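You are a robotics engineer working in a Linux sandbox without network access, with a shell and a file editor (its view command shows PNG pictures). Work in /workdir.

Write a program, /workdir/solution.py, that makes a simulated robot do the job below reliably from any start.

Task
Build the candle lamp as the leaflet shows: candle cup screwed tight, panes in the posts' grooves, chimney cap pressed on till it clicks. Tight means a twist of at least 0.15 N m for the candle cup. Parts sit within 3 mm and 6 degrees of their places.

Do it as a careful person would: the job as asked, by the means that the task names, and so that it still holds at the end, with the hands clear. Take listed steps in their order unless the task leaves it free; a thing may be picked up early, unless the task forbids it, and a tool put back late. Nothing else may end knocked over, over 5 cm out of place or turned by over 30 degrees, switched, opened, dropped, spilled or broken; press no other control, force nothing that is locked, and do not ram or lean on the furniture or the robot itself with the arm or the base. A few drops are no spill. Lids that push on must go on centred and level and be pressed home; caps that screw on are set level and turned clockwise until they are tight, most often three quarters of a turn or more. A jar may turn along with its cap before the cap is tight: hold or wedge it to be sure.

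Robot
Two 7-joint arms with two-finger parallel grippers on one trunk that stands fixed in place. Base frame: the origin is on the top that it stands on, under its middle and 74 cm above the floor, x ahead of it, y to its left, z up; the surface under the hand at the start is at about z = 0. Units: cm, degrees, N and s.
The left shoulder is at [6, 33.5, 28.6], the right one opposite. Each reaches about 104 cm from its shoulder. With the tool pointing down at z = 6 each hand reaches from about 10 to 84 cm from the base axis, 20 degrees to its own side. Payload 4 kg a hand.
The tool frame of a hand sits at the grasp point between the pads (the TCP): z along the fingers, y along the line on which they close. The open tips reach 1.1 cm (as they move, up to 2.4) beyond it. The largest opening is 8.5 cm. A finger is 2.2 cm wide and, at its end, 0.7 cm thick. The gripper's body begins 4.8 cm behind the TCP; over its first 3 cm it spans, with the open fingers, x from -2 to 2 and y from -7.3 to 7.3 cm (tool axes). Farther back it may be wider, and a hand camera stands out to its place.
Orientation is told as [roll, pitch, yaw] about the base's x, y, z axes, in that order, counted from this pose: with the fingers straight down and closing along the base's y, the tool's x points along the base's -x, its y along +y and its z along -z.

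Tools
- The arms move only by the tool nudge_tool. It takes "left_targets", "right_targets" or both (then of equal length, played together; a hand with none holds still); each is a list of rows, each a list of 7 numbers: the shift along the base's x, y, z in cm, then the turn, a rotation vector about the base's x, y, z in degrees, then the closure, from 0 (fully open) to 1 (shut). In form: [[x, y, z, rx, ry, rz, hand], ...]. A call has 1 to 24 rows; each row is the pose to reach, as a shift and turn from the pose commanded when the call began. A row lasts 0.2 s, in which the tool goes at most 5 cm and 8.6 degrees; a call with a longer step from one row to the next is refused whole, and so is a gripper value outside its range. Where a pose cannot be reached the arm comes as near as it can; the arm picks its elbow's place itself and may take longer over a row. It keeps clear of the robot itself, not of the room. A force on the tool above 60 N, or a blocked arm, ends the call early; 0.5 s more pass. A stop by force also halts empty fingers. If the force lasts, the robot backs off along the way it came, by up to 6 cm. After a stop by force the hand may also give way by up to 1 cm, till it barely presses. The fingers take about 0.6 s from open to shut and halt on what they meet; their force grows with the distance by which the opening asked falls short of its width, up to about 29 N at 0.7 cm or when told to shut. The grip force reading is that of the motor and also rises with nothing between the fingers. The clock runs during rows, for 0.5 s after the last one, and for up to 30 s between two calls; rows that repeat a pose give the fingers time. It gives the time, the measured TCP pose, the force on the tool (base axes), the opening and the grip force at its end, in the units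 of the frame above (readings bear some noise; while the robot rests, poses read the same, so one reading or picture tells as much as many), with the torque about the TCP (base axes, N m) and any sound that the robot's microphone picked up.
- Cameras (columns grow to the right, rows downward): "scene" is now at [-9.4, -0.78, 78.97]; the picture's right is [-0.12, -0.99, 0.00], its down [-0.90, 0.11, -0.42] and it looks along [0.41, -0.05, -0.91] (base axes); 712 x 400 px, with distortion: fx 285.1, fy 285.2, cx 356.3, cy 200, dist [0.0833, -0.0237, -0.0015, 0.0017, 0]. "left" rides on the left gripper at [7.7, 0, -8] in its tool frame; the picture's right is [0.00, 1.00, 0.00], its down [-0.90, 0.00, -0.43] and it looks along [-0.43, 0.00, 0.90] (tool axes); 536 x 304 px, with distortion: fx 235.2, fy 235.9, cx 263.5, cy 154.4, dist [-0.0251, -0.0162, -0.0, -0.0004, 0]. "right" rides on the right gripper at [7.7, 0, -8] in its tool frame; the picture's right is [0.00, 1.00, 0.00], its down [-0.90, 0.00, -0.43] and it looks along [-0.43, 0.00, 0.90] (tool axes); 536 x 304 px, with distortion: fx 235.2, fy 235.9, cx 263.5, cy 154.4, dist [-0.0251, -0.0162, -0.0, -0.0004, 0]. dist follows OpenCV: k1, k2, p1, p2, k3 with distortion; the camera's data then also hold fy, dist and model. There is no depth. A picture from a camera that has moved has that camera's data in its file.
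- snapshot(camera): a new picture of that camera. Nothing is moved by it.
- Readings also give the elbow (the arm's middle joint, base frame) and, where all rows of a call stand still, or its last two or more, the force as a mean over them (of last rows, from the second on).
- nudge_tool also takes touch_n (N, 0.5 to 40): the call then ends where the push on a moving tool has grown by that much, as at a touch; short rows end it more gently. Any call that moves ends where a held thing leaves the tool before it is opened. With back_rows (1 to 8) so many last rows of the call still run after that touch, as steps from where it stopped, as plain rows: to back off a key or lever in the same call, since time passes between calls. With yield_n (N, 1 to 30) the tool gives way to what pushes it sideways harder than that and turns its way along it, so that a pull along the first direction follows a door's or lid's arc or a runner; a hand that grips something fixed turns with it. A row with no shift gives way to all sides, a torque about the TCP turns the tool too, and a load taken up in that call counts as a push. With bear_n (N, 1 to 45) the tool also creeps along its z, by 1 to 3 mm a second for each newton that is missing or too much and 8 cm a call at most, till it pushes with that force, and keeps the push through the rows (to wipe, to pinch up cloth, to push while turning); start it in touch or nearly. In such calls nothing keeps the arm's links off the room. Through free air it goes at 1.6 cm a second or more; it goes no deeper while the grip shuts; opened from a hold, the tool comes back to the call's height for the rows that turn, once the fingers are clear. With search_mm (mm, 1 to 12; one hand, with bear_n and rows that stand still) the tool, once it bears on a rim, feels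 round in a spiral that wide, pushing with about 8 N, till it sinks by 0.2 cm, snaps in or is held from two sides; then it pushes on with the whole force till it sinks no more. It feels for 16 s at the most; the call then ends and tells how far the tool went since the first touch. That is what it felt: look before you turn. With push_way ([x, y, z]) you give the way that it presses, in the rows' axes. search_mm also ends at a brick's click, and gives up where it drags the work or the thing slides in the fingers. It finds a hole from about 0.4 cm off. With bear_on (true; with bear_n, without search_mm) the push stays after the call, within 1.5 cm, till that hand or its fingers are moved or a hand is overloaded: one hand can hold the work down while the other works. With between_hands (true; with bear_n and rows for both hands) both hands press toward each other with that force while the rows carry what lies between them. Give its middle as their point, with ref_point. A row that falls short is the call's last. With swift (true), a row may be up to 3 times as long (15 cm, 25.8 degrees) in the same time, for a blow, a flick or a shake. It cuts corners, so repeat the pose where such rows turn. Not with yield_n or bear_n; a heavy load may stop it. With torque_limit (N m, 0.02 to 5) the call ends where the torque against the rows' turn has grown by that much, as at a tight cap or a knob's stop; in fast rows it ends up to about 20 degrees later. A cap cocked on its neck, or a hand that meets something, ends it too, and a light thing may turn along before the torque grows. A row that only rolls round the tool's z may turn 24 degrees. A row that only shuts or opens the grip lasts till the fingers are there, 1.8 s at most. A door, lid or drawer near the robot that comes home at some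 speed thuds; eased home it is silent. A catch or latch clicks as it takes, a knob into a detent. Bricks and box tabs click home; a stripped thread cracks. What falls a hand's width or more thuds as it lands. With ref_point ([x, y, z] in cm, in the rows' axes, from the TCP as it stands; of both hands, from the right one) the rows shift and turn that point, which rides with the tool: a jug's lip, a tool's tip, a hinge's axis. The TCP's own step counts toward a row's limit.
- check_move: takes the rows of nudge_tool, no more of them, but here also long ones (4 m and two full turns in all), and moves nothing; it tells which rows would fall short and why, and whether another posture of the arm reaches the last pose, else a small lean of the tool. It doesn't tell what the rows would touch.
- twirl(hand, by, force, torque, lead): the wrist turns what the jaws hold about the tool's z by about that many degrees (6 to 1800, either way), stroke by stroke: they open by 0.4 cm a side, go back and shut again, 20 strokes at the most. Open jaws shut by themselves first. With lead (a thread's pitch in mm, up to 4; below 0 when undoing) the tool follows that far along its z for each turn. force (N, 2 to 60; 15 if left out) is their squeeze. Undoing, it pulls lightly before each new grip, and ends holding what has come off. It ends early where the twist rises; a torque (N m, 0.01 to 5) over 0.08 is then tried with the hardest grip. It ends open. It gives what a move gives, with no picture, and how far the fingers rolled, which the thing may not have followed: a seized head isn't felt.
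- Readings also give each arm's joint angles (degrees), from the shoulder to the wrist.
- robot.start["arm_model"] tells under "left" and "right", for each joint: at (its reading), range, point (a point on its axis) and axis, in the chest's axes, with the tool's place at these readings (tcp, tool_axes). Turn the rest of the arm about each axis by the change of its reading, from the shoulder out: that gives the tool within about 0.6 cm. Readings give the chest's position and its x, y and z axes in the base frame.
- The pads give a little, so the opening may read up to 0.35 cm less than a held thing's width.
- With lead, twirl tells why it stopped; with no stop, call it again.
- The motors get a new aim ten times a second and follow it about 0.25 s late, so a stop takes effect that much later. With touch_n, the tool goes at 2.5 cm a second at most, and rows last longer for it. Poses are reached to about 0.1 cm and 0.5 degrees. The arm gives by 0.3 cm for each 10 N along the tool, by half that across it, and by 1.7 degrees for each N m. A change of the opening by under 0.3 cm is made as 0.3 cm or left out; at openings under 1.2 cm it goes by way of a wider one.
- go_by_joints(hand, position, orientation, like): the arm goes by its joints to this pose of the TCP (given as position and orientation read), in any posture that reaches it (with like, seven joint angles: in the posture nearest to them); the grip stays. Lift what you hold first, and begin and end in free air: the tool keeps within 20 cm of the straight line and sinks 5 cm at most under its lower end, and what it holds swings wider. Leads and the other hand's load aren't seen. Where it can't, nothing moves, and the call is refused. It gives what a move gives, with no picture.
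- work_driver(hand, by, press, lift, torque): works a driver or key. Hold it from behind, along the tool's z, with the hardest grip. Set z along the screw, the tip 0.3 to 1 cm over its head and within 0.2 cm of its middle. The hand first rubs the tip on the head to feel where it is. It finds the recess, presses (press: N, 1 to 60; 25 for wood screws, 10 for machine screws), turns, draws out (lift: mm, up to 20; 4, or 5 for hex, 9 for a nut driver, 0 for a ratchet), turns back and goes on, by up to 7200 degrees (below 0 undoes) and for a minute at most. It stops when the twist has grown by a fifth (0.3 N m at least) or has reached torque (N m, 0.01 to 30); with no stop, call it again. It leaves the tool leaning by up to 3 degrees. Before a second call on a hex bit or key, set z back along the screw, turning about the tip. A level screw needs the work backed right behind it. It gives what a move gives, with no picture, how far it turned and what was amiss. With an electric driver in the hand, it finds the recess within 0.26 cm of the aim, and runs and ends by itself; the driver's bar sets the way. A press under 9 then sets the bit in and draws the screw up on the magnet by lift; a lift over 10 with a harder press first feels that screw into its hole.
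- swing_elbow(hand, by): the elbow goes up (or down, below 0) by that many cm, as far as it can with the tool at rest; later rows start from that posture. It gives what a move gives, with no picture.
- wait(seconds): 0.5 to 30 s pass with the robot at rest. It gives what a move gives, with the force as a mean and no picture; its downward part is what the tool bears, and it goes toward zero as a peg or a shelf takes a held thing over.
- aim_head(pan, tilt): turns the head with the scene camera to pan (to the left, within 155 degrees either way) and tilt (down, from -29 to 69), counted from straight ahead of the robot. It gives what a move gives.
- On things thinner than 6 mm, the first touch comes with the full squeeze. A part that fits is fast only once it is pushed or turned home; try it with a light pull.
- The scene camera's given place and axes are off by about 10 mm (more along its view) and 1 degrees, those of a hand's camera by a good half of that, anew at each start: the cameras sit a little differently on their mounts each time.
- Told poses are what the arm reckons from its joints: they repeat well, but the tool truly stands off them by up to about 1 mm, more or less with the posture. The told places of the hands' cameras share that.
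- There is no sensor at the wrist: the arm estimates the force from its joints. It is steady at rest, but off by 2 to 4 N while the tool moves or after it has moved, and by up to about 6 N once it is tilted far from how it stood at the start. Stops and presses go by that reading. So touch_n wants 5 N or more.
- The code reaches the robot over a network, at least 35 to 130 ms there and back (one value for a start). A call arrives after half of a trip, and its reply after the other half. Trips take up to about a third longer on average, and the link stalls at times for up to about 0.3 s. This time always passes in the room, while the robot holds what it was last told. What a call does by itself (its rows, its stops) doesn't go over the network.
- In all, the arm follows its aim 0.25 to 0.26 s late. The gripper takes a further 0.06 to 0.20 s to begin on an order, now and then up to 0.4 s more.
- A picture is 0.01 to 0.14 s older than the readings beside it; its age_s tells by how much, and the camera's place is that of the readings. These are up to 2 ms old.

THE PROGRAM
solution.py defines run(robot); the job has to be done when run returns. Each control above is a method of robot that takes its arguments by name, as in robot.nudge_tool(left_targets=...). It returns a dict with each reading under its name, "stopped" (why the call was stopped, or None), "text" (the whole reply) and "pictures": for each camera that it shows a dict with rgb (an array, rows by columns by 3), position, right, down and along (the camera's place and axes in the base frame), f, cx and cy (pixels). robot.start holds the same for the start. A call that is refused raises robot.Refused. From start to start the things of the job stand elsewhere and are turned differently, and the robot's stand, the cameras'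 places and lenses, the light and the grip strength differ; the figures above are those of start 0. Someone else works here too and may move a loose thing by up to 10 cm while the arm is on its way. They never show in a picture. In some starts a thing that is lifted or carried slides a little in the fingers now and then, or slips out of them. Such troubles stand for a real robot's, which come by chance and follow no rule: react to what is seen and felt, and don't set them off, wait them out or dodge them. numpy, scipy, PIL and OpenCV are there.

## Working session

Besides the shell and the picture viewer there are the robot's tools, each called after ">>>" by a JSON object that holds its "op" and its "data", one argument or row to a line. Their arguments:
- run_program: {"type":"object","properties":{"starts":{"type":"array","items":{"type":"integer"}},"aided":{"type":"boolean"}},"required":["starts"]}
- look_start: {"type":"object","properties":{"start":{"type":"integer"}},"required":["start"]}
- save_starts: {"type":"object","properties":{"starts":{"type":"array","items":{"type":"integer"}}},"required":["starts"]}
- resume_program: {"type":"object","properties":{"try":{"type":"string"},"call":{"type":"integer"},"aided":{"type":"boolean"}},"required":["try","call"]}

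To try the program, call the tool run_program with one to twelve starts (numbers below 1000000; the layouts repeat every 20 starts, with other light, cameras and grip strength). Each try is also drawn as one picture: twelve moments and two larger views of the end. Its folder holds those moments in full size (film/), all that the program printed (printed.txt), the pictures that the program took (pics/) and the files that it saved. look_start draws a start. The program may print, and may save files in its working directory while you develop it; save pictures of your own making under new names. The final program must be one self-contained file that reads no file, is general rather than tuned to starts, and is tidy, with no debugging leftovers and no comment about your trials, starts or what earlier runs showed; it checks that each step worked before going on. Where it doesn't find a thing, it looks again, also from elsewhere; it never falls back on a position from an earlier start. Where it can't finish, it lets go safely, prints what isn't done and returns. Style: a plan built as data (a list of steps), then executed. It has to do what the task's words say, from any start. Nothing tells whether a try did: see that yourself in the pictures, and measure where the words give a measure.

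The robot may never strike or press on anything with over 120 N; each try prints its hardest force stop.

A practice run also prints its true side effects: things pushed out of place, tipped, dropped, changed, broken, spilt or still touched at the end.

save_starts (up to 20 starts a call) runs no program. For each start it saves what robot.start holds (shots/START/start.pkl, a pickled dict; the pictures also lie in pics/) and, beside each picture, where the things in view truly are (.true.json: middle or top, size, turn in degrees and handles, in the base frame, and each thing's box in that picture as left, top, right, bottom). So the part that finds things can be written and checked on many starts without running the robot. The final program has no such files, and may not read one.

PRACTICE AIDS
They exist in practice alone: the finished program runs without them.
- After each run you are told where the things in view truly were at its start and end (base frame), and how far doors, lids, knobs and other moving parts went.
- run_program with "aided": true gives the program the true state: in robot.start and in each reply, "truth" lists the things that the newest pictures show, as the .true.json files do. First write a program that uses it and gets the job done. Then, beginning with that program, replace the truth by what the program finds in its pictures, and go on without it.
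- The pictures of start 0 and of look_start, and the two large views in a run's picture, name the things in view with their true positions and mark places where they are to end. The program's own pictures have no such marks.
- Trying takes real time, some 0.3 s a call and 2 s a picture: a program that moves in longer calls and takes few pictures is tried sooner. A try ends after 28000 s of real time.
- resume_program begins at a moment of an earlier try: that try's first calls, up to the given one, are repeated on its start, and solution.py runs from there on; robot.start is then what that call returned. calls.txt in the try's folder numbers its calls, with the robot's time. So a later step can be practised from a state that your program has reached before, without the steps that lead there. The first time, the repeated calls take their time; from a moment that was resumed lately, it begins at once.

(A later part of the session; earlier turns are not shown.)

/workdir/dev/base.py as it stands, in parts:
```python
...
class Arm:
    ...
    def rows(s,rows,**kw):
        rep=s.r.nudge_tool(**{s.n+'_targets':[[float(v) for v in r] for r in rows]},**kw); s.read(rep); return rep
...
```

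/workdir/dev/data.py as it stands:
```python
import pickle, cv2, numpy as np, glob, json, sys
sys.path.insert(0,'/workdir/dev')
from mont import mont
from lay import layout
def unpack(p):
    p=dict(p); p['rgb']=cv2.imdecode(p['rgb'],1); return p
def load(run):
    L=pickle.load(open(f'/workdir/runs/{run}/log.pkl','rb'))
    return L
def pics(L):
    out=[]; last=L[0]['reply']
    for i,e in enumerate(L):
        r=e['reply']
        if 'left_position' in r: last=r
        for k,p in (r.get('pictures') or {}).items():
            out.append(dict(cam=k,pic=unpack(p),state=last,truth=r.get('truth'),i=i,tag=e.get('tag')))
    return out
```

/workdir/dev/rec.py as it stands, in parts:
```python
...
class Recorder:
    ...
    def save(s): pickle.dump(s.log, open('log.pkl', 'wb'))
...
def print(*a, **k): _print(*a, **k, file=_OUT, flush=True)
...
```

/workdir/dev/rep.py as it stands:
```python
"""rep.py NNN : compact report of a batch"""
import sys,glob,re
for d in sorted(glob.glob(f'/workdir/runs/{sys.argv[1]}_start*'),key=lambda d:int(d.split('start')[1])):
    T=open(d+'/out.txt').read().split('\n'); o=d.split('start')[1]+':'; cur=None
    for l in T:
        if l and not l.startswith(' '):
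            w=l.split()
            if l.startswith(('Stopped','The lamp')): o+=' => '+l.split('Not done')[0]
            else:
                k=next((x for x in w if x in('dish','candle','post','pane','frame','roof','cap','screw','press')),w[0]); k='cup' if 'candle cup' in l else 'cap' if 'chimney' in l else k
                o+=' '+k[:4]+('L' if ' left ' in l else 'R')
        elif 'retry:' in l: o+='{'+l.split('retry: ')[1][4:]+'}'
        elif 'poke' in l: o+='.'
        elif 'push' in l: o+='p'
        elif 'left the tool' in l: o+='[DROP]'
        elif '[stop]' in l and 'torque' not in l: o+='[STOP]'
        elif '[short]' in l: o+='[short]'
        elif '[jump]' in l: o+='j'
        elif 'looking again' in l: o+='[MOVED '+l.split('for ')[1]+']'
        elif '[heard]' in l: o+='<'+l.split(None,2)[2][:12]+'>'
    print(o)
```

>>> {"op": "run_program", "data": {
  "starts": [200,201,202,203,204,205,206,207,208,209]
}}

```text
start 200: the program ran to its end; ended at 717 s after 370 calls; force stops 0; side effects: none; picture: runs/035_start200/film.png
truly, at the start (base frame, cm): lamp foot middle [32.1, -9.1, 1.7], turned -107.0 degrees; drip dish middle [44.7, 4.2, 0.5], turned -7.0 degrees; lamp candle middle [44.1, -5.3, 2.5], turned -101.0 degrees; grooved post middle [21.2, 1.9, 8.2], turned 96.0 degrees; grooved post middle [25.8, 6.4, 8.2], turned -174.0 degrees; grooved post middle [31.1, 2.9, 8.2], turned 96.0 degrees; grooved post middle [35.7, 7.4, 8.2], turned 96.0 degrees; amber pane middle [25.0, -23.4, 6.9], turned -103.0 degrees; amber pane middle [30.1, -24.6, 6.9], turned -103.0 degrees; amber pane middle [34.7, -25.7, 6.9], turned -103.0 degrees; amber pane middle [39.6, -26.9, 6.9], turned -103.0 degrees; lamp top frame middle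 [8.2, -20.4, 0.6], turned -93.0 degrees; lamp roof middle [38.5, 17.8, 3.3], turned -92.0 degrees; candle cup middle [16.5, -11.2, 1.5], turned -1.0 degrees; chimney cap middle [11.7, 3.9, 1.1], turned 47.0 degrees; carousel vane middle [44.3, -45.8, 2.9], turned 0.0 degrees
truly, at the end (base frame, cm): lamp foot middle [32.0, -9.4, 1.7], turned -135.0 degrees; lamp candle middle [32.0, -9.4, 6.3], turned -146.0 degrees; grooved post middle [26.2, -9.4, 7.8], turned -45.0 degrees; grooved post middle [32.0, -15.2, 7.8], turned 45.0 degrees; grooved post middle [37.8, -9.3, 7.8], turned 135.0 degrees; grooved post middle [32.0, -3.5, 7.8], turned -136.0 degrees; amber pane middle [29.2, -12.3, 7.7], turned 135.0 degrees; amber pane middle [29.0, -6.5, 7.7], turned 45.0 degrees; lamp top frame middle [32.0, -9.3, 14.1], turned -135.0 degrees; lamp roof middle [31.9, -9.3, 17.2], turned -135.0 degrees; chimney cap middle [31.9, -9.3, 20.6], turned 3.0 degrees; fondue leaflet middle [49.5, 48.0, 13.3], turned -90.0 degrees; post holder middle [28.4, 4.7, 1.2], turned -84.0 degrees; pane holder middle [32.1, -25.1, 1.4], turned -103.0 degrees; lamp leaflet middle [59.4, -8.0, 13.3], turned -90.0 degrees; fondue slate middle [17.6, 48.0, 1.0], turned -90.0 degrees
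The lamp is built.

start 201: the program ran to its end; ended at 674 s after 337 calls; force stops 0; side effects: none; picture: runs/035_start201/film.png
truly, at the start (base frame, cm): lamp foot middle [29.5, 0.6, 1.7], turned -90.0 degrees; drip dish middle [43.1, 9.2, 0.5], turned -94.0 degrees; lamp candle middle [42.7, 1.4, 2.5], turned 77.0 degrees; grooved post middle [18.2, 12.5, 8.2], turned 92.0 degrees; grooved post middle [23.1, 16.7, 8.2], turned -178.0 degrees; grooved post middle [28.2, 12.8, 8.2], turned 92.0 degrees; grooved post middle [33.1, 17.0, 8.2], turned 92.0 degrees; amber pane middle [23.9, -11.3, 6.9], turned -90.0 degrees; amber pane middle [29.1, -11.3, 6.9], turned -90.0 degrees; amber pane middle [33.9, -11.3, 6.9], turned -90.0 degrees; amber pane middle [38.9, -11.3, 6.9], turned -90.0 degrees; lamp top frame middle [9.3, -12.1, 0.6], turned 80.0 degrees; lamp roof middle [39.9, 27.6, 3.3], turned 179.0 degrees; candle cup middle [45.1, -9.6, 1.5], turned 118.0 degrees; chimney cap middle [12.9, -0.3, 1.1], turned -134.0 degrees; lamp leaflet middle [58.5, -0.9, 13.3], turned -90.0 degrees
truly, at the end (base frame, cm): lamp foot middle [29.5, 0.8, 1.7], turned -92.0 degrees; grooved post middle [25.2, -3.2, 7.8], turned -2.0 degrees; grooved post middle [25.5, 5.0, 7.8], turned -92.0 degrees; amber pane middle [25.3, 0.9, 7.7], turned -92.0 degrees; lamp top frame middle [29.5, 0.8, 14.1], turned 178.0 degrees; lamp roof middle [29.6, 0.8, 17.2], turned -92.0 degrees; chimney cap middle [29.6, 0.8, 20.6], turned -46.0 degrees; fondue fork middle [26.6, 40.8, 9.3], turned -90.0 degrees; fondue fork middle [26.6, 35.2, 9.3], turned -90.0 degrees; warmer leg middle [21.1, 40.8, 5.6], turned -90.0 degrees; warmer leg middle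 [21.1, 35.2, 5.6], turned -90.0 degrees; pane holder middle [31.5, -11.3, 1.4], turned -90.0 degrees; post holder middle [25.7, 14.7, 1.2], turned -88.0 degrees; fondue leaflet middle [49.5, 58.0, 13.3], turned -90.0 degrees; warmer leg middle [15.6, 38.0, 5.6], turned -90.0 degrees; fork holder middle [21.1, 38.0, 1.3], turned -90.0 degrees
The lamp is built.

start 202: the program ran to its end; ended at 767 s after 378 calls; force stops 0; side effects: none; picture: runs/035_start202/film.png
truly, at the start (base frame, cm): lamp foot middle [32.0, 2.4, 1.7], turned -177.0 degrees; drip dish middle [26.5, 27.6, 0.5], turned 12.0 degrees; lamp candle middle [45.3, 0.3, 2.5], turned -117.0 degrees; grooved post middle [21.0, 12.6, 8.2], turned 90.0 degrees; grooved post middle [26.0, 16.6, 8.2], turned 180.0 degrees; grooved post middle [31.0, 12.6, 8.2], turned 90.0 degrees; grooved post middle [36.0, 16.6, 8.2], turned 90.0 degrees; amber pane middle [29.6, -10.8, 6.9], turned -94.0 degrees; amber pane middle [34.8, -11.1, 6.9], turned -94.0 degrees; amber pane middle [39.5, -11.4, 6.9], turned -94.0 degrees; amber pane middle [44.5, -11.7, 6.9], turned -94.0 degrees; lamp top frame middle [14.0, -20.1, 0.6], turned 163.0 degrees; lamp roof middle [39.4, 27.4, 3.3], turned -85.0 degrees; candle cup middle [6.3, 9.5, 1.5], turned -135.0 degrees; chimney cap middle [12.7, 0.8, 1.1], turned 23.0 degrees; pane holder middle [37.1, -11.3, 1.4], turned -94.0 degrees
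truly, at the end (base frame, cm): lamp foot middle [31.9, 2.3, 1.7], turned 171.0 degrees; grooved post middle [27.2, -1.2, 7.8], turned -9.0 degrees; grooved post middle [28.5, 7.0, 7.8], turned -99.0 degrees; amber pane middle [27.8, 2.9, 7.7], turned -99.0 degrees; lamp roof middle [31.8, 2.4, 17.2], turned -98.0 degrees; chimney cap middle [31.8, 2.4, 20.6], turned 15.0 degrees; fondue fork middle [26.6, 40.8, 9.3], turned -90.0 degrees; fondue fork middle [26.6, 35.2, 9.3], turned -90.0 degrees; warmer leg middle [21.1, 40.8, 5.6], turned -90.0 degrees; warmer leg middle [21.1, 35.2, 5.6], turned -90.0 degrees; post holder middle [28.5, 14.6, 1.2], turned -90.0 degrees; pane holder middle [37.1, -11.2, 1.4], turned -94.0 degrees; fondue leaflet middle [49.5, 58.0, 13.3], turned -90.0 degrees; warmer leg middle [15.6, 38.0, 5.6], turned -90.0 degrees; lamp leaflet middle [59.1, 6.2, 13.3], turned -89.0 degrees; fork holder middle [21.1, 38.0, 1.3], turned -90.0 degrees
Starting over with "drip dish over the stud": the fingers miss the dish.
Starting over with "drip dish over the stud": the dish has moved.
The lamp is built.

start 203: the program ran to its end; ended at 706 s after 351 calls; force stops 0; side effects: none; picture: runs/035_start203/film.png
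truly, at the start (base frame, cm): lamp foot middle [29.5, -8.0, 1.7], turned -90.0 degrees; drip dish middle [41.3, -7.7, 0.5], turned 45.0 degrees; lamp candle middle [14.7, 7.8, 2.5], turned 40.0 degrees; grooved post middle [20.4, 1.6, 8.2], turned 92.0 degrees; grooved post middle [25.3, 5.7, 8.2], turned -178.0 degrees; grooved post middle [30.4, 1.9, 8.2], turned 92.0 degrees; grooved post middle [35.3, 6.0, 8.2], turned 92.0 degrees; amber pane middle [23.2, -22.4, 6.9], turned -93.0 degrees; amber pane middle [28.4, -22.6, 6.9], turned -93.0 degrees; amber pane middle [33.2, -22.8, 6.9], turned -93.0 degrees; amber pane middle [38.2, -23.1, 6.9], turned -93.0 degrees; lamp top frame middle [24.3, -36.0, 0.6], turned -176.0 degrees; lamp roof middle [49.3, 17.5, 3.3], turned -86.0 degrees; candle cup middle [14.6, -13.1, 1.5], turned 79.0 degrees; chimney cap middle [1.9, -15.2, 1.1], turned 82.0 degrees; lamp leaflet middle [57.4, -13.9, 13.3], turned -87.0 degrees
truly, at the end (base frame, cm): lamp foot middle [29.3, -8.3, 1.7], turned -96.0 degrees; grooved post middle [24.8, -12.0, 7.8], turned -5.0 degrees; grooved post middle [33.0, -12.7, 7.8], turned 85.0 degrees; grooved post middle [33.8, -4.6, 7.8], turned 175.0 degrees; grooved post middle [25.6, -3.8, 7.8], turned -95.0 degrees; amber pane middle [28.9, -12.4, 7.7], turned 175.0 degrees; amber pane middle [25.2, -7.9, 7.7], turned -96.0 degrees; amber pane middle [33.4, -8.6, 7.7], turned -96.0 degrees; lamp top frame middle [29.3, -8.2, 14.1], turned 175.0 degrees; lamp roof middle [29.3, -8.2, 17.2], turned -94.0 degrees; chimney cap middle [29.3, -8.2, 20.6], turned 75.0 degrees; carousel vane middle [44.4, -45.8, 2.9], turned 0.0 degrees; post holder middle [27.9, 3.8, 1.2], turned -88.0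 degrees; carousel platter middle [24.0, -49.0, 9.3], turned -90.0 degrees; pane holder middle [30.8, -22.7, 1.4], turned -93.0 degrees; carousel vane middle [44.4, -52.1, 2.9], turned 0.0 degrees
The lamp is built.

start 204: the program ran to its end; ended at 654 s after 337 calls; force stops 0; side effects: none; picture: runs/035_start204/film.png
truly, at the start (base frame, cm): lamp foot middle [26.9, -3.0, 1.7], turned -79.0 degrees; drip dish middle [17.7, 20.7, 0.5], turned 25.0 degrees; lamp candle middle [43.6, -6.3, 2.5], turned 71.0 degrees; grooved post middle [22.1, 8.9, 8.2], turned 90.0 degrees; grooved post middle [27.1, 13.0, 8.2], turned -180.0 degrees; grooved post middle [32.1, 9.0, 8.2], turned 90.0 degrees; grooved post middle [37.1, 13.0, 8.2], turned 90.0 degrees; amber pane middle [26.3, -23.5, 6.9], turned -66.0 degrees; amber pane middle [31.1, -21.4, 6.9], turned -66.0 degrees; amber pane middle [35.5, -19.5, 6.9], turned -66.0 degrees; amber pane middle [40.1, -17.5, 6.9], turned -66.0 degrees; lamp top frame middle [9.7, -15.4, 0.6], turned -50.0 degrees; lamp roof middle [38.5, 22.8, 3.3], turned -92.0 degrees; candle cup middle [44.3, 10.8, 1.5], turned 82.0 degrees; chimney cap middle [15.0, 1.2, 1.1], turned 4.0 degrees; lamp leaflet middle [59.2, 2.5, 13.3], turned -91.0 degrees
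truly, at the end (base frame, cm): lamp foot middle [26.9, -3.0, 1.7], turned -79.0 degrees; drip dish middle [25.7, -4.5, 3.1], turned 127.0 degrees; lamp candle middle [43.6, -6.3, 2.5], turned 71.0 degrees; grooved post middle [22.1, 8.9, 8.2], turned 90.0 degrees; grooved post middle [27.1, 13.0, 8.2], turned -180.0 degrees; grooved post middle [32.1, 9.0, 8.2], turned 90.0 degrees; grooved post middle [37.1, 13.0, 8.2], turned 90.0 degrees; amber pane middle [26.3, -23.5, 6.9], turned -66.0 degrees; amber pane middle [31.1, -21.4, 6.9], turned -66.0 degrees; amber pane middle [35.5, -19.5, 6.9], turned -66.0 degrees; amber pane middle [40.1, -17.5, 6.9], turned -66.0 degrees; lamp top frame middle [9.7, -15.4, 0.6], turned -50.0 degrees; lamp roof middle [38.5, 22.8, 3.3], turned -92.0 degrees; candle cup middle [44.3, 10.8, 1.5], turned 82.0 degrees; chimney cap middle [15.0, 1.2, 1.1], turned 4.0 degrees; lamp leaflet middle [59.2, 2.5, 13.3], turned -91.0 degrees
Starting over with "drip dish over the stud": the dish slipped out.
Starting over with "drip dish over the stud": cannot find the dish again.
Starting over with "drip dish over the stud": cannot find the dish again.
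Starting over with "drip dish over the stud": cannot find the dish again.
Starting over with "drip dish over the stud": cannot find the dish again.
Starting over with "drip dish over the stud": cannot find the dish again.
Stopped: cannot find the dish again. Not done: drip dish over the stud; candle cup on the stud; candle cup screwed tight; candle in the cup; post 1 in the foot; post 2 in the foot; post 3 in the foot; post 4 in the foot; pane 1 in the grooves; pane 2 in the grooves; pane 3 in the grooves; pane 4 in the grooves; top frame on the posts; roof on the frame; chimney cap on the roof; chimney cap pressed till it clicks.

start 205: the program ran to its end; ended at 864 s after 413 calls; force stops 0; side effects: none; picture: runs/035_start205/film.png
truly, at the start (base frame, cm): lamp foot middle [32.2, 10.9, 1.7], turned -87.0 degrees; drip dish middle [22.0, 35.5, 0.5], turned -11.0 degrees; lamp candle middle [18.2, 7.2, 2.5], turned -175.0 degrees; grooved post middle [21.0, 22.6, 8.2], turned 90.0 degrees; grooved post middle [26.0, 26.6, 8.2], turned 180.0 degrees; grooved post middle [31.0, 22.6, 8.2], turned 90.0 degrees; grooved post middle [36.0, 26.6, 8.2], turned 90.0 degrees; amber pane middle [26.5, -1.3, 6.9], turned -94.0 degrees; amber pane middle [31.7, -1.6, 6.9], turned -94.0 degrees; amber pane middle [36.5, -1.9, 6.9], turned -94.0 degrees; amber pane middle [41.5, -2.2, 6.9], turned -94.0 degrees; lamp top frame middle [13.8, -12.6, 0.6], turned 138.0 degrees; lamp roof middle [37.6, 37.3, 3.3], turned -97.0 degrees; candle cup middle [38.8, -13.8, 1.5], turned 15.0 degrees; chimney cap middle [18.3, 15.8, 1.1], turned -44.0 degrees; pane holder middle [34.1, -1.8, 1.4], turned -94.0 degrees
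truly, at the end (base frame, cm): lamp foot middle [32.4, 11.0, 1.7], turned -112.0 degrees; grooved post middle [30.2, 16.4, 7.8], turned -112.0 degrees; grooved post middle [27.1, 8.8, 7.8], turned -22.0 degrees; grooved post middle [34.6, 5.7, 7.8], turned 68.0 degrees; amber pane middle [30.8, 7.2, 7.7], turned -22.0 degrees; amber pane middle [28.6, 12.7, 7.7], turned 68.0 degrees; lamp roof middle [32.3, 11.0, 17.2], turned -113.0 degrees; chimney cap middle [32.3, 11.0, 20.6], turned -67.0 degrees; fondue fork middle [26.6, 50.8, 9.3], turned -90.0 degrees; fondue fork middle [26.6, 45.2, 9.3], turned -90.0 degrees; warmer leg middle [21.1, 50.8, 5.6], turned -90.0 degrees; warmer leg middle [21.1, 45.2, 5.6], turned -90.0 degrees; warmer leg middle [15.6, 48.0, 5.6], turned -90.0 degrees; pane holder middle [34.0, -1.8, 1.4], turned -93.0 degrees; post holder middle [28.4, 24.6, 1.2], turned -90.0 degrees; fork holder middle [21.1, 48.0, 1.3], turned -90.0 degrees
Starting over with "pane 2 in the grooves": the pane has moved.
Starting over with "roof on the frame": the roof has moved.
The lamp is built.

start 206: the program ran to its end; ended at 750 s after 367 calls; force stops 0; side effects: none; picture: runs/035_start206/film.png
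truly, at the start (base frame, cm): lamp foot middle [7.9, -13.5, 1.7], turned 91.0 degrees; drip dish middle [44.3, -1.0, 0.5], turned -63.0 degrees; lamp candle middle [41.9, 7.7, 2.5], turned 149.0 degrees; grooved post middle [21.0, 2.6, 8.2], turned 90.0 degrees; grooved post middle [26.0, 6.6, 8.2], turned 180.0 degrees; grooved post middle [31.0, 2.6, 8.2], turned 90.0 degrees; grooved post middle [36.0, 6.6, 8.2], turned 90.0 degrees; amber pane middle [25.0, -20.2, 6.9], turned -96.0 degrees; amber pane middle [30.2, -20.8, 6.9], turned -96.0 degrees; amber pane middle [35.0, -21.2, 6.9], turned -96.0 degrees; amber pane middle [39.9, -21.8, 6.9], turned -96.0 degrees; lamp top frame middle [20.4, -35.1, 0.6], turned -103.0 degrees; lamp roof middle [40.3, 18.3, 3.3], turned -88.0 degrees; candle cup middle [35.7, -5.2, 1.5], turned -167.0 degrees; chimney cap middle [19.8, -7.1, 1.1], turned -154.0 degrees; carousel vane middle [44.3, -45.8, 2.9], turned 0.0 degrees
truly, at the end (base frame, cm): lamp foot middle [7.9, -13.7, 1.7], turned 90.0 degrees; grooved post middle [3.7, -17.8, 7.8], turned 0.0 degrees; grooved post middle [3.8, -9.6, 7.8], turned -90.0 degrees; grooved post middle [12.0, -9.6, 7.8], turned 180.0 degrees; amber pane middle [11.9, -13.7, 7.7], turned -90.0 degrees; lamp top frame middle [7.8, -13.7, 14.1], turned 180.0 degrees; lamp roof middle [7.8, -13.8, 17.2], turned 179.0 degrees; chimney cap middle [7.8, -13.8, 20.6], turned 116.0 degrees; carousel vane middle [44.3, -45.8, 2.9], turned 0.0 degrees; carousel platter middle [24.0, -49.0, 9.3], turned -90.0 degrees; carousel vane middle [44.3, -52.1, 2.9], turned 0.0 degrees; carousel crossbar middle [33.5, -48.0, 0.6], turned -88.0 degrees; platter holder middle [24.0, -49.0,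 1.2], turned -90.0 degrees; pane holder middle [32.6, -21.0, 1.4], turned -96.0 degrees; carousel vane middle [44.3, -58.4, 2.9], turned 0.0 degrees; vane holder middle [43.0, -61.5, 1.2], turned -90.0 degrees
The lamp is built.

start 207: the program ran to its end; ended at 755 s after 391 calls; force stops 0; side effects: none; picture: runs/035_start207/film.png
truly, at the start (base frame, cm): lamp foot middle [26.3, -9.8, 1.7], turned -67.0 degrees; drip dish middle [39.0, -9.5, 0.5], turned 139.0 degrees; lamp candle middle [12.3, 7.1, 2.5], turned 36.0 degrees; grooved post middle [21.0, 2.6, 8.2], turned 90.0 degrees; grooved post middle [26.0, 6.6, 8.2], turned 180.0 degrees; grooved post middle [31.0, 2.6, 8.2], turned 90.0 degrees; grooved post middle [36.0, 6.6, 8.2], turned 90.0 degrees; amber pane middle [24.8, -25.8, 6.9], turned -82.0 degrees; amber pane middle [30.0, -25.1, 6.9], turned -82.0 degrees; amber pane middle [34.7, -24.4, 6.9], turned -82.0 degrees; amber pane middle [39.7, -23.8, 6.9], turned -82.0 degrees; lamp top frame middle [0.4, -15.8, 0.6], turned 16.0 degrees; lamp roof middle [39.4, 17.0, 3.3], turned 93.0 degrees; candle cup middle [14.7, -3.7, 1.5], turned 63.0 degrees; chimney cap middle [26.8, 17.6, 1.1], turned 96.0 degrees; lamp leaflet middle [59.3, -1.5, 13.3], turned -91.0 degrees
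truly, at the end (base frame, cm): lamp foot middle [26.2, -9.9, 1.7], turned -74.0 degrees; lamp candle middle [26.2, -9.9, 6.3], turned 72.0 degrees; grooved post middle [23.4, -15.0, 7.8], turned 16.0 degrees; grooved post middle [31.3, -12.8, 7.8], turned 106.0 degrees; grooved post middle [29.1, -4.8, 7.8], turned -165.0 degrees; grooved post middle [21.2, -7.1, 7.8], turned -74.0 degrees; amber pane middle [30.2, -8.8, 7.7], turned -74.0 degrees; amber pane middle [25.1, -5.9, 7.7], turned 16.0 degrees; amber pane middle [22.2, -11.0, 7.7], turned 106.0 degrees; lamp top frame middle [26.2, -9.9, 14.1], turned 106.0 degrees; lamp roof middle [26.1, -9.8, 17.2], turned -165.0 degrees; chimney cap middle [26.1, -9.8, 20.6], turned -159.0 degrees; fondue leaflet middle [49.5, 48.0, 13.3], turned -90.0 degrees; fondue fork middle [26.6, 30.8, 9.3], turned -90.0 degrees; post holder middle [28.4, 4.6, 1.2], turned -90.0 degrees; warmer leg middle [21.1, 30.8, 5.6], turned -90.0 degrees
The lamp is built.

start 208: the program ran to its end; ended at 706 s after 340 calls; force stops 0; side effects: none; picture: runs/035_start208/film.png
truly, at the start (base frame, cm): lamp foot middle [30.1, -7.6, 1.7], turned -95.0 degrees; drip dish middle [17.9, 14.2, 0.5], turned -173.0 degrees; lamp candle middle [19.4, -4.9, 2.5], turned 126.0 degrees; grooved post middle [21.0, 2.6, 8.2], turned 90.0 degrees; grooved post middle [26.0, 6.6, 8.2], turned 180.0 degrees; grooved post middle [31.0, 2.6, 8.2], turned 90.0 degrees; grooved post middle [36.0, 6.6, 8.2], turned 90.0 degrees; amber pane middle [22.7, -20.5, 6.9], turned -93.0 degrees; amber pane middle [27.9, -20.8, 6.9], turned -93.0 degrees; amber pane middle [32.7, -21.1, 6.9], turned -93.0 degrees; amber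 pane middle [37.7, -21.3, 6.9], turned -93.0 degrees; lamp top frame middle [18.2, -33.7, 0.6], turned -176.0 degrees; lamp roof middle [37.9, 17.1, 3.3], turned -93.0 degrees; candle cup middle [16.0, -19.5, 1.5], turned -110.0 degrees; chimney cap middle [13.8, -9.8, 1.1], turned -86.0 degrees; pane holder middle [30.3, -20.9, 1.4], turned -93.0 degrees
truly, at the end (base frame, cm): lamp foot middle [29.7, -7.5, 1.7], turned -98.0 degrees; grooved post middle [25.1, -11.1, 7.8], turned -8.0 degrees; grooved post middle [33.2, -12.2, 7.8], turned 83.0 degrees; grooved post middle [34.3, -4.0, 7.8], turned 172.0 degrees; grooved post middle [26.2, -2.9, 7.8], turned -98.0 degrees; amber pane middle [29.1, -11.6, 7.7], turned 172.0 degrees; amber pane middle [33.8, -8.1, 7.7], turned -98.0 degrees; amber pane middle [25.6, -6.9, 7.7], turned 82.0 degrees; lamp top frame middle [29.7, -7.5, 14.1], turned -98.0 degrees; lamp roof middle [29.7, -7.5, 17.2], turned -8.0 degrees; chimney cap middle [29.7, -7.5, 20.6], turned -3.0 degrees; carousel vane middle [44.3, -45.8, 2.9], turned 0.0 degrees; post holder middle [28.3, 4.6, 1.2], turned -90.0 degrees; pane holder middle [29.9, -20.9, 1.4], turned -93.0 degrees; carousel platter middle [24.0, -49.0, 9.3], turned -90.0 degrees; carousel vane middle [44.3, -52.1, 2.9], turned 0.0 degrees
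The lamp is built.

start 209: the program ran to its end; ended at 664 s after 337 calls; force stops 0; side effects: none; picture: runs/035_start209/film.png
truly, at the start (base frame, cm): lamp foot middle [23.9, -7.1, 1.7], turned 93.0 degrees; drip dish middle [40.8, -10.2, 0.5], turned -73.0 degrees; lamp candle middle [34.1, -7.4, 2.5], turned 178.0 degrees; grooved post middle [21.0, 2.9, 8.2], turned 87.0 degrees; grooved post middle [26.2, 6.7, 8.2], turned 177.0 degrees; grooved post middle [31.0, 2.4, 8.2], turned 87.0 degrees; grooved post middle [36.2, 6.2, 8.2], turned 87.0 degrees; amber pane middle [23.3, -20.7, 6.9], turned -86.0 degrees; amber pane middle [28.5, -20.3, 6.9], turned -86.0 degrees; amber pane middle [33.3, -20.0, 6.9], turned -86.0 degrees; amber pane middle [38.3, -19.6, 6.9], turned -86.0 degrees; lamp top frame middle [24.2, -35.7, 0.6], turned -88.0 degrees; lamp roof middle [38.4, 16.8, 3.3], turned -178.0 degrees; candle cup middle [10.9, -12.7, 1.5], turned -47.0 degrees; chimney cap middle [13.6, -22.8, 1.1], turned -104.0 degrees; lamp leaflet middle [58.5, -11.5, 13.3], turned -91.0 degrees
truly, at the end (base frame, cm): lamp foot middle [23.7, -7.1, 1.7], turned 85.0 degrees; grooved post middle [19.2, -10.8, 7.8], turned -6.0 degrees; grooved post middle [27.4, -11.6, 7.8], turned 85.0 degrees; grooved post middle [28.2, -3.4, 7.8], turned 174.0 degrees; grooved post middle [20.0, -2.6, 7.8], turned -95.0 degrees; amber pane middle [27.8, -7.5, 7.7], turned -96.0 degrees; amber pane middle [23.2, -11.3, 7.7], turned 174.0 degrees; amber pane middle [19.6, -6.7, 7.7], turned 85.0 degrees; lamp top frame middle [23.6, -7.1, 14.1], turned -96.0 degrees; lamp roof middle [23.6, -7.0, 17.2], turned 174.0 degrees; chimney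 cap middle [23.6, -7.0, 20.6], turned -109.0 degrees; carousel platter middle [24.0, -49.0, 9.3], turned -90.0 degrees; post holder middle [28.6, 4.6, 1.2], turned -93.0 degrees; platter holder middle [24.0, -49.0, 1.2], turned -90.0 degrees; pane holder middle [30.7, -20.1, 1.4], turned -86.0 degrees; carousel vane middle [44.3, -52.1, 2.9], turned 0.0 degrees
The lamp is built.
```

View /workdir/runs/035_start204/film.png

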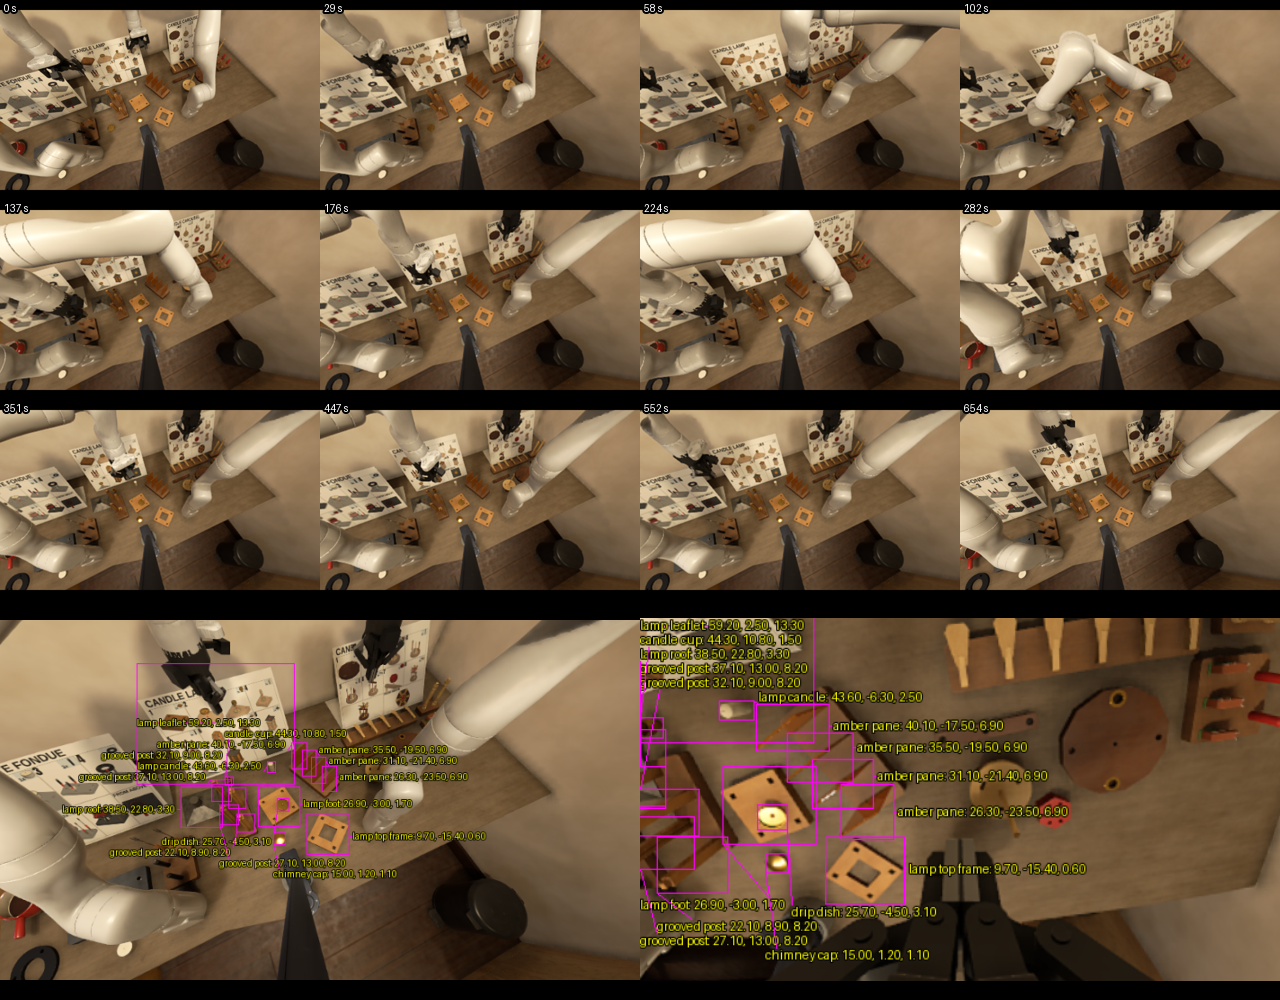

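```bash
cd /workdir && sed -n 30,62p runs/035_start204/calls.txt | cut -c1-260; ls runs/035_start204/pics | head -40 | tr '\n' ' '; python3 dev/rep.py '0[23]*' 2>/dev/null | grep -o '[a-z]*[LR][.pj]*\(\[DROP\]\)*{[a-z]* slipped out}[^ ]* [^ ]*' | sort | uniq -c
```

```text
30 61.1 s snapshot
31 65.3 s nudge_tool
32 66.1 s nudge_tool
33 73.5 s go_by_joints
34 74.5 s nudge_tool
35 74.5 s snapshot
36 77.6 s nudge_tool
37 77.6 s snapshot
38 96.5 s nudge_tool
39 98.1 s swing_elbow
40 98.1 s snapshot
41 102.2 s nudge_tool
42 103.8 s nudge_tool
43 103.9 s snapshot
44 105.1 s nudge_tool
45 110.7 s nudge_tool
46 114.9 s nudge_tool
47 116.0 s nudge_tool
48 117.4 s nudge_tool
49 122.8 s nudge_tool
50 126.6 s nudge_tool
51 126.6 s snapshot
52 128.2 s nudge_tool
53 130.3 s nudge_tool
54 130.4 s snapshot
55 131.2 s nudge_tool
56 137.5 s go_by_joints
57 138.4 s nudge_tool
58 138.5 s snapshot
59 142.1 s nudge_tool
60 142.1 s snapshot
61 147.2 s nudge_tool
62 148.6 s nudge_tool
000_left.json 000_left.png 000_right.json 000_right.png 000_scene.json 000_scene.png 002_left.json 002_left.png 005_left.json 005_left.png 007_left.json 007_left.png 010_left.json 010_left.png 012_left.json 012_left.png 019_left.json 019_left.png 024_left.json 024_left.png 028_right.json 028_right.png 031_right.json 031_right.png 033_right.json 033_right.png 036_right.json 036_right.png 038_right.json 038_right.png 045_right.json 045_right.png 047_right.json 047_right.png 051_right.json 051_right.png 055_right.json 055_right.png 066_right.json 066_right.png       1 cupL[DROP]{cup slipped out} cupL.
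      1 cupL[DROP]{cup slipped out} cupL{left
      3 dishL[DROP]{dish slipped out} dishL.
      1 dishR[DROP]{dish slipped out} dishR.
      1 framL[DROP]{frame slipped out} framL.p
      1 roofL[DROP]{roof slipped out} roofL.
      2 roofR[DROP]{roof slipped out} roofR.
      1 roofR[DROP]{roof slipped out} roofR{fingers
```

```bash
cd /workdir/dev && cat > slips.py <<'E'
from lib import *
import glob,os
n=0
for d in sorted(glob.glob('/workdir/runs/0*_*')):
    if not os.path.exists(d+'/log.pkl') or int(os.path.basename(d)[:3])<12: continue
    try: L=pickle.load(open(d+'/log.pkl','rb'))
    except Exception as e: continue
    n+=len(L)>250
    for i,e in enumerate(L):
        r=e['reply']
        if 'left the tool' in (r.get('stopped') or ''):
            k=e['args']; side='left' if 'left_targets' in k else 'right'; rows=np.array(k[side+'_targets'])
            prev=[x['reply'] for x in L[:i] if side+'_position' in x['reply']][-1]
            print(os.path.basename(d),i,e['tag'][:14],'rows',len(rows),rows[-1,:3].round(1),'from',np.array(prev[side+'_position']).round(1),'at',np.array(r[side+'_position']).round(1),r['stopped'][:22],r.get('heard'))
print(n)
E
python3 slips.py; cd ..; sed -n 38,50p runs/035_start204/calls.txt; ls runs/035_start204/pics/*_left.png | tr '\n' ' ' | cut -c1-1500; cat runs/035_start204/pics/$(ls runs/035_start204/pics | grep json | sed -n 22p)
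```

```text
019_start3 40 drip dish over rows 3 [0. 0. 3.] from [41.2 -7.8  2.3] at [41.3 -7.8  5.3] stopped in row 3 (left None
021_start3 405 roof on the fr rows 19 [-31.5 -22.5  13.7] from [49.3 17.3  9.8] at [49.3 17.3 24.6] stopped in row 4 (left None
022_start0 331 roof on the fr rows 3 [0. 0. 3.] from [38.4 17.9  6.5] at [38.4 17.9  9.4] stopped in row 3 (righ None
024_start27 38 drip dish over rows 3 [0. 0. 3.] from [38.9 -9.6  2.3] at [38.9 -9.6  5.4] stopped in row 3 (left None
024_start31 63 candle cup on  rows 3 [0. 0. 3.] from [ 13.6 -24.    3.6] at [ 13.6 -23.9   6.6] stopped in row 3 (left None
025_start31 3  rows 21 [0. 0. 0.] from [ 36.4 -38.3   5.7] at [ 36.5 -38.4   5.7] stopped in row 3 (righ None
025_start31 9  rows 21 [0. 0. 0.] from [ 36.4 -38.2   5.7] at [ 36.4 -38.3   5.7] stopped in row 3 (righ None
025_start31 15  rows 21 [0. 0. 0.] from [ 36.4 -38.3   5.7] at [ 36.4 -38.3   5.7] stopped in row 3 (righ None
025_start31 21  rows 21 [0. 0. 0.] from [ 36.5 -38.3   5.7] at [ 36.5 -38.3   5.7] stopped in row 3 (righ None
025_start31 27  rows 21 [0. 0. 0.] from [ 36.4 -38.2   5.7] at [ 36.4 -38.2   5.7] stopped in row 3 (righ None
025_start31 33  rows 21 [0. 0. 0.] from [ 36.5 -38.3   5.7] at [ 36.5 -38.3   5.7] stopped in row 3 (righ None
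025_start31 39  rows 4 [0. 0. 0.] from [ 36.4 -38.3   5.7] at [ 36.4 -38.3   5.7] stopped in row 4 (righ None
030_start42 313 roof on the fr rows 3 [0. 0. 3.] from [39.4 27.4  6.5] at [39.4 27.5  9.5] stopped in row 3 (left None
030_start45 73 drip dish over rows 3 [0. 0. 3.] from [22.1 35.6  2.3] at [22.1 35.5  5.3] stopped in row 3 (righ None
030_start48 54 candle cup on  rows 3 [0. 0. 3.] from [ 15.9 -19.4   3.7] at [ 15.8 -19.4   6.6] stopped in row 3 (left None
030_start52 325 roof on the fr rows 3 [0. 0. 3.] from [37.3 17.8  6.5] at [37.3 17.8  9.5] stopped in row 3 (righ None
031_start69 310 top frame on t rows 3 [0. 0. 3.] from [ 24.  -31.6   2.5] at [ 24.  -31.6   5.5] stopped in row 3 (left None
031_start76 43 drip dish over rows 3 [0. 0. 3.] from [43.7 -2.7  2.3] at [43.7 -2.6  5.3] stopped in row 3 (left None
032_start76 42 drip dish over rows 3 [0. 0. 3.] from [43.7 -2.7  2.3] at [43.8 -2.6  5.4] stopped in row 3 (left None
033_start71 389 roof on the fr rows 3 [0. 0. 3.] from [ 37.8 -14.1   6.4] at [ 37.9 -14.1   9.5] stopped in row 3 (righ None
67
38 96.5 s nudge_tool
39 98.1 s swing_elbow
40 98.1 s snapshot
41 102.2 s nudge_tool
42 103.8 s nudge_tool
43 103.9 s snapshot
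44 105.1 s nudge_tool
45 110.7 s nudge_tool
46 114.9 s nudge_tool
47 116.0 s nudge_tool
48 117.4 s nudge_tool
49 122.8 s nudge_tool
50 126.6 s nudge_tool
runs/035_start204/pics/000_left.png runs/035_start204/pics/002_left.png runs/035_start204/pics/005_left.png runs/035_start204/pics/007_left.png runs/035_start204/pics/010_left.png runs/035_start204/pics/012_left.png runs/035_start204/pics/019_left.png runs/035_start204/pics/024_left.png runs/035_start204/pics/100_left.png runs/035_start204/pics/102_left.png runs/035_start204/pics/104_left.png runs/035_start204/pics/107_left.png runs/035_start204/pics/109_left.png runs/035_start204/pics/115_left.png runs/035_start204/pics/117_left.png runs/035_start204/pics/153_left.png runs/035_start204/pics/156_left.png runs/035_start204/pics/158_left.png runs/035_start204/pics/160_left.png runs/035_start204/pics/163_left.png runs/035_start204/pics/165_left.png runs/035_start204/pics/168_left.png runs/035_start204/pics/207_left.png runs/035_start204/pics/209_left.png runs/035_start204/pics/211_left.png runs/035_start204/pics/213_left.png runs/035_start204/pics/215_left.png runs/035_start204/pics/221_left.png runs/035_start204/pics/223_left.png runs/035_start204/pics/261_left.png runs/035_start204/pics/263_left.png runs/035_start204/pics/265_left.png runs/035_start204/pics/267_left.png runs/035_start204/pics/269_left.png runs/035_start204/pics/275_left.png runs/035_start204/pics/277_left.png runs/035_start204/pics/311_left.png runs/035_start204/pics/313_left.png runs/035_start204/pics/315_left.png runs/035_start204/pics/317_left.png runs/035_start204/pics/320_left.png runs/035_start204/pics/3
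{"position": [19.3, 28.26, 39.57], "right": [0.9784, -0.2069, -0.0062], "down": [-0.1843, -0.8842, 0.4293], "along": [-0.0942, -0.4189, -0.9031], "f": 235.2, "cx": 263.5, "cy": 154.4, "fy": 235.9, "dist": [-0.0251, -0.0162, -0.0, -0.0004, 0], "model": "radial", "age_s": 0.115}
```

```bash
cd /workdir && python3 - <<'E'
from PIL import Image
import json
d='runs/035_start204/pics/'
N=['045','047','051','055','066']
import glob
F=sorted(glob.glob(d+'*_right.png'))[5:14]
W=Image.new('RGB',(536*3,304*3))
for i,f in enumerate(F):
    W.paste(Image.open(f),(536*(i%3),304*(i//3))); j=json.load(open(f[:-3]+'json')); print(f[-13:],j['position'],j['along'])
W.save('/tmp/s204.png')
E
```

```text
038_right.png [33.63, -30.63, 39.58] [-0.4306, -0.0473, -0.9012]
045_right.png [38.15, -18.86, 39.62] [0.1588, -0.3968, -0.9041]
047_right.png [47.32, 0.47, 39.6] [-0.2391, -0.3608, -0.9015]
051_right.png [11.75, 15.81, 18.45] [0.3302, 0.2751, -0.903]
055_right.png [11.72, 15.84, 10.44] [0.3302, 0.2744, -0.9031]
066_right.png [11.76, 15.79, 18.45] [0.3273, 0.276, -0.9037]
069_right.png [10.0, 19.71, 39.6] [0.4273, 0.0569, -0.9024]
074_right.png [19.3, 28.26, 39.57] [-0.0942, -0.4189, -0.9031]
076_right.png [24.18, 16.62, 39.52] [-0.3688, 0.2327, -0.9]
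```

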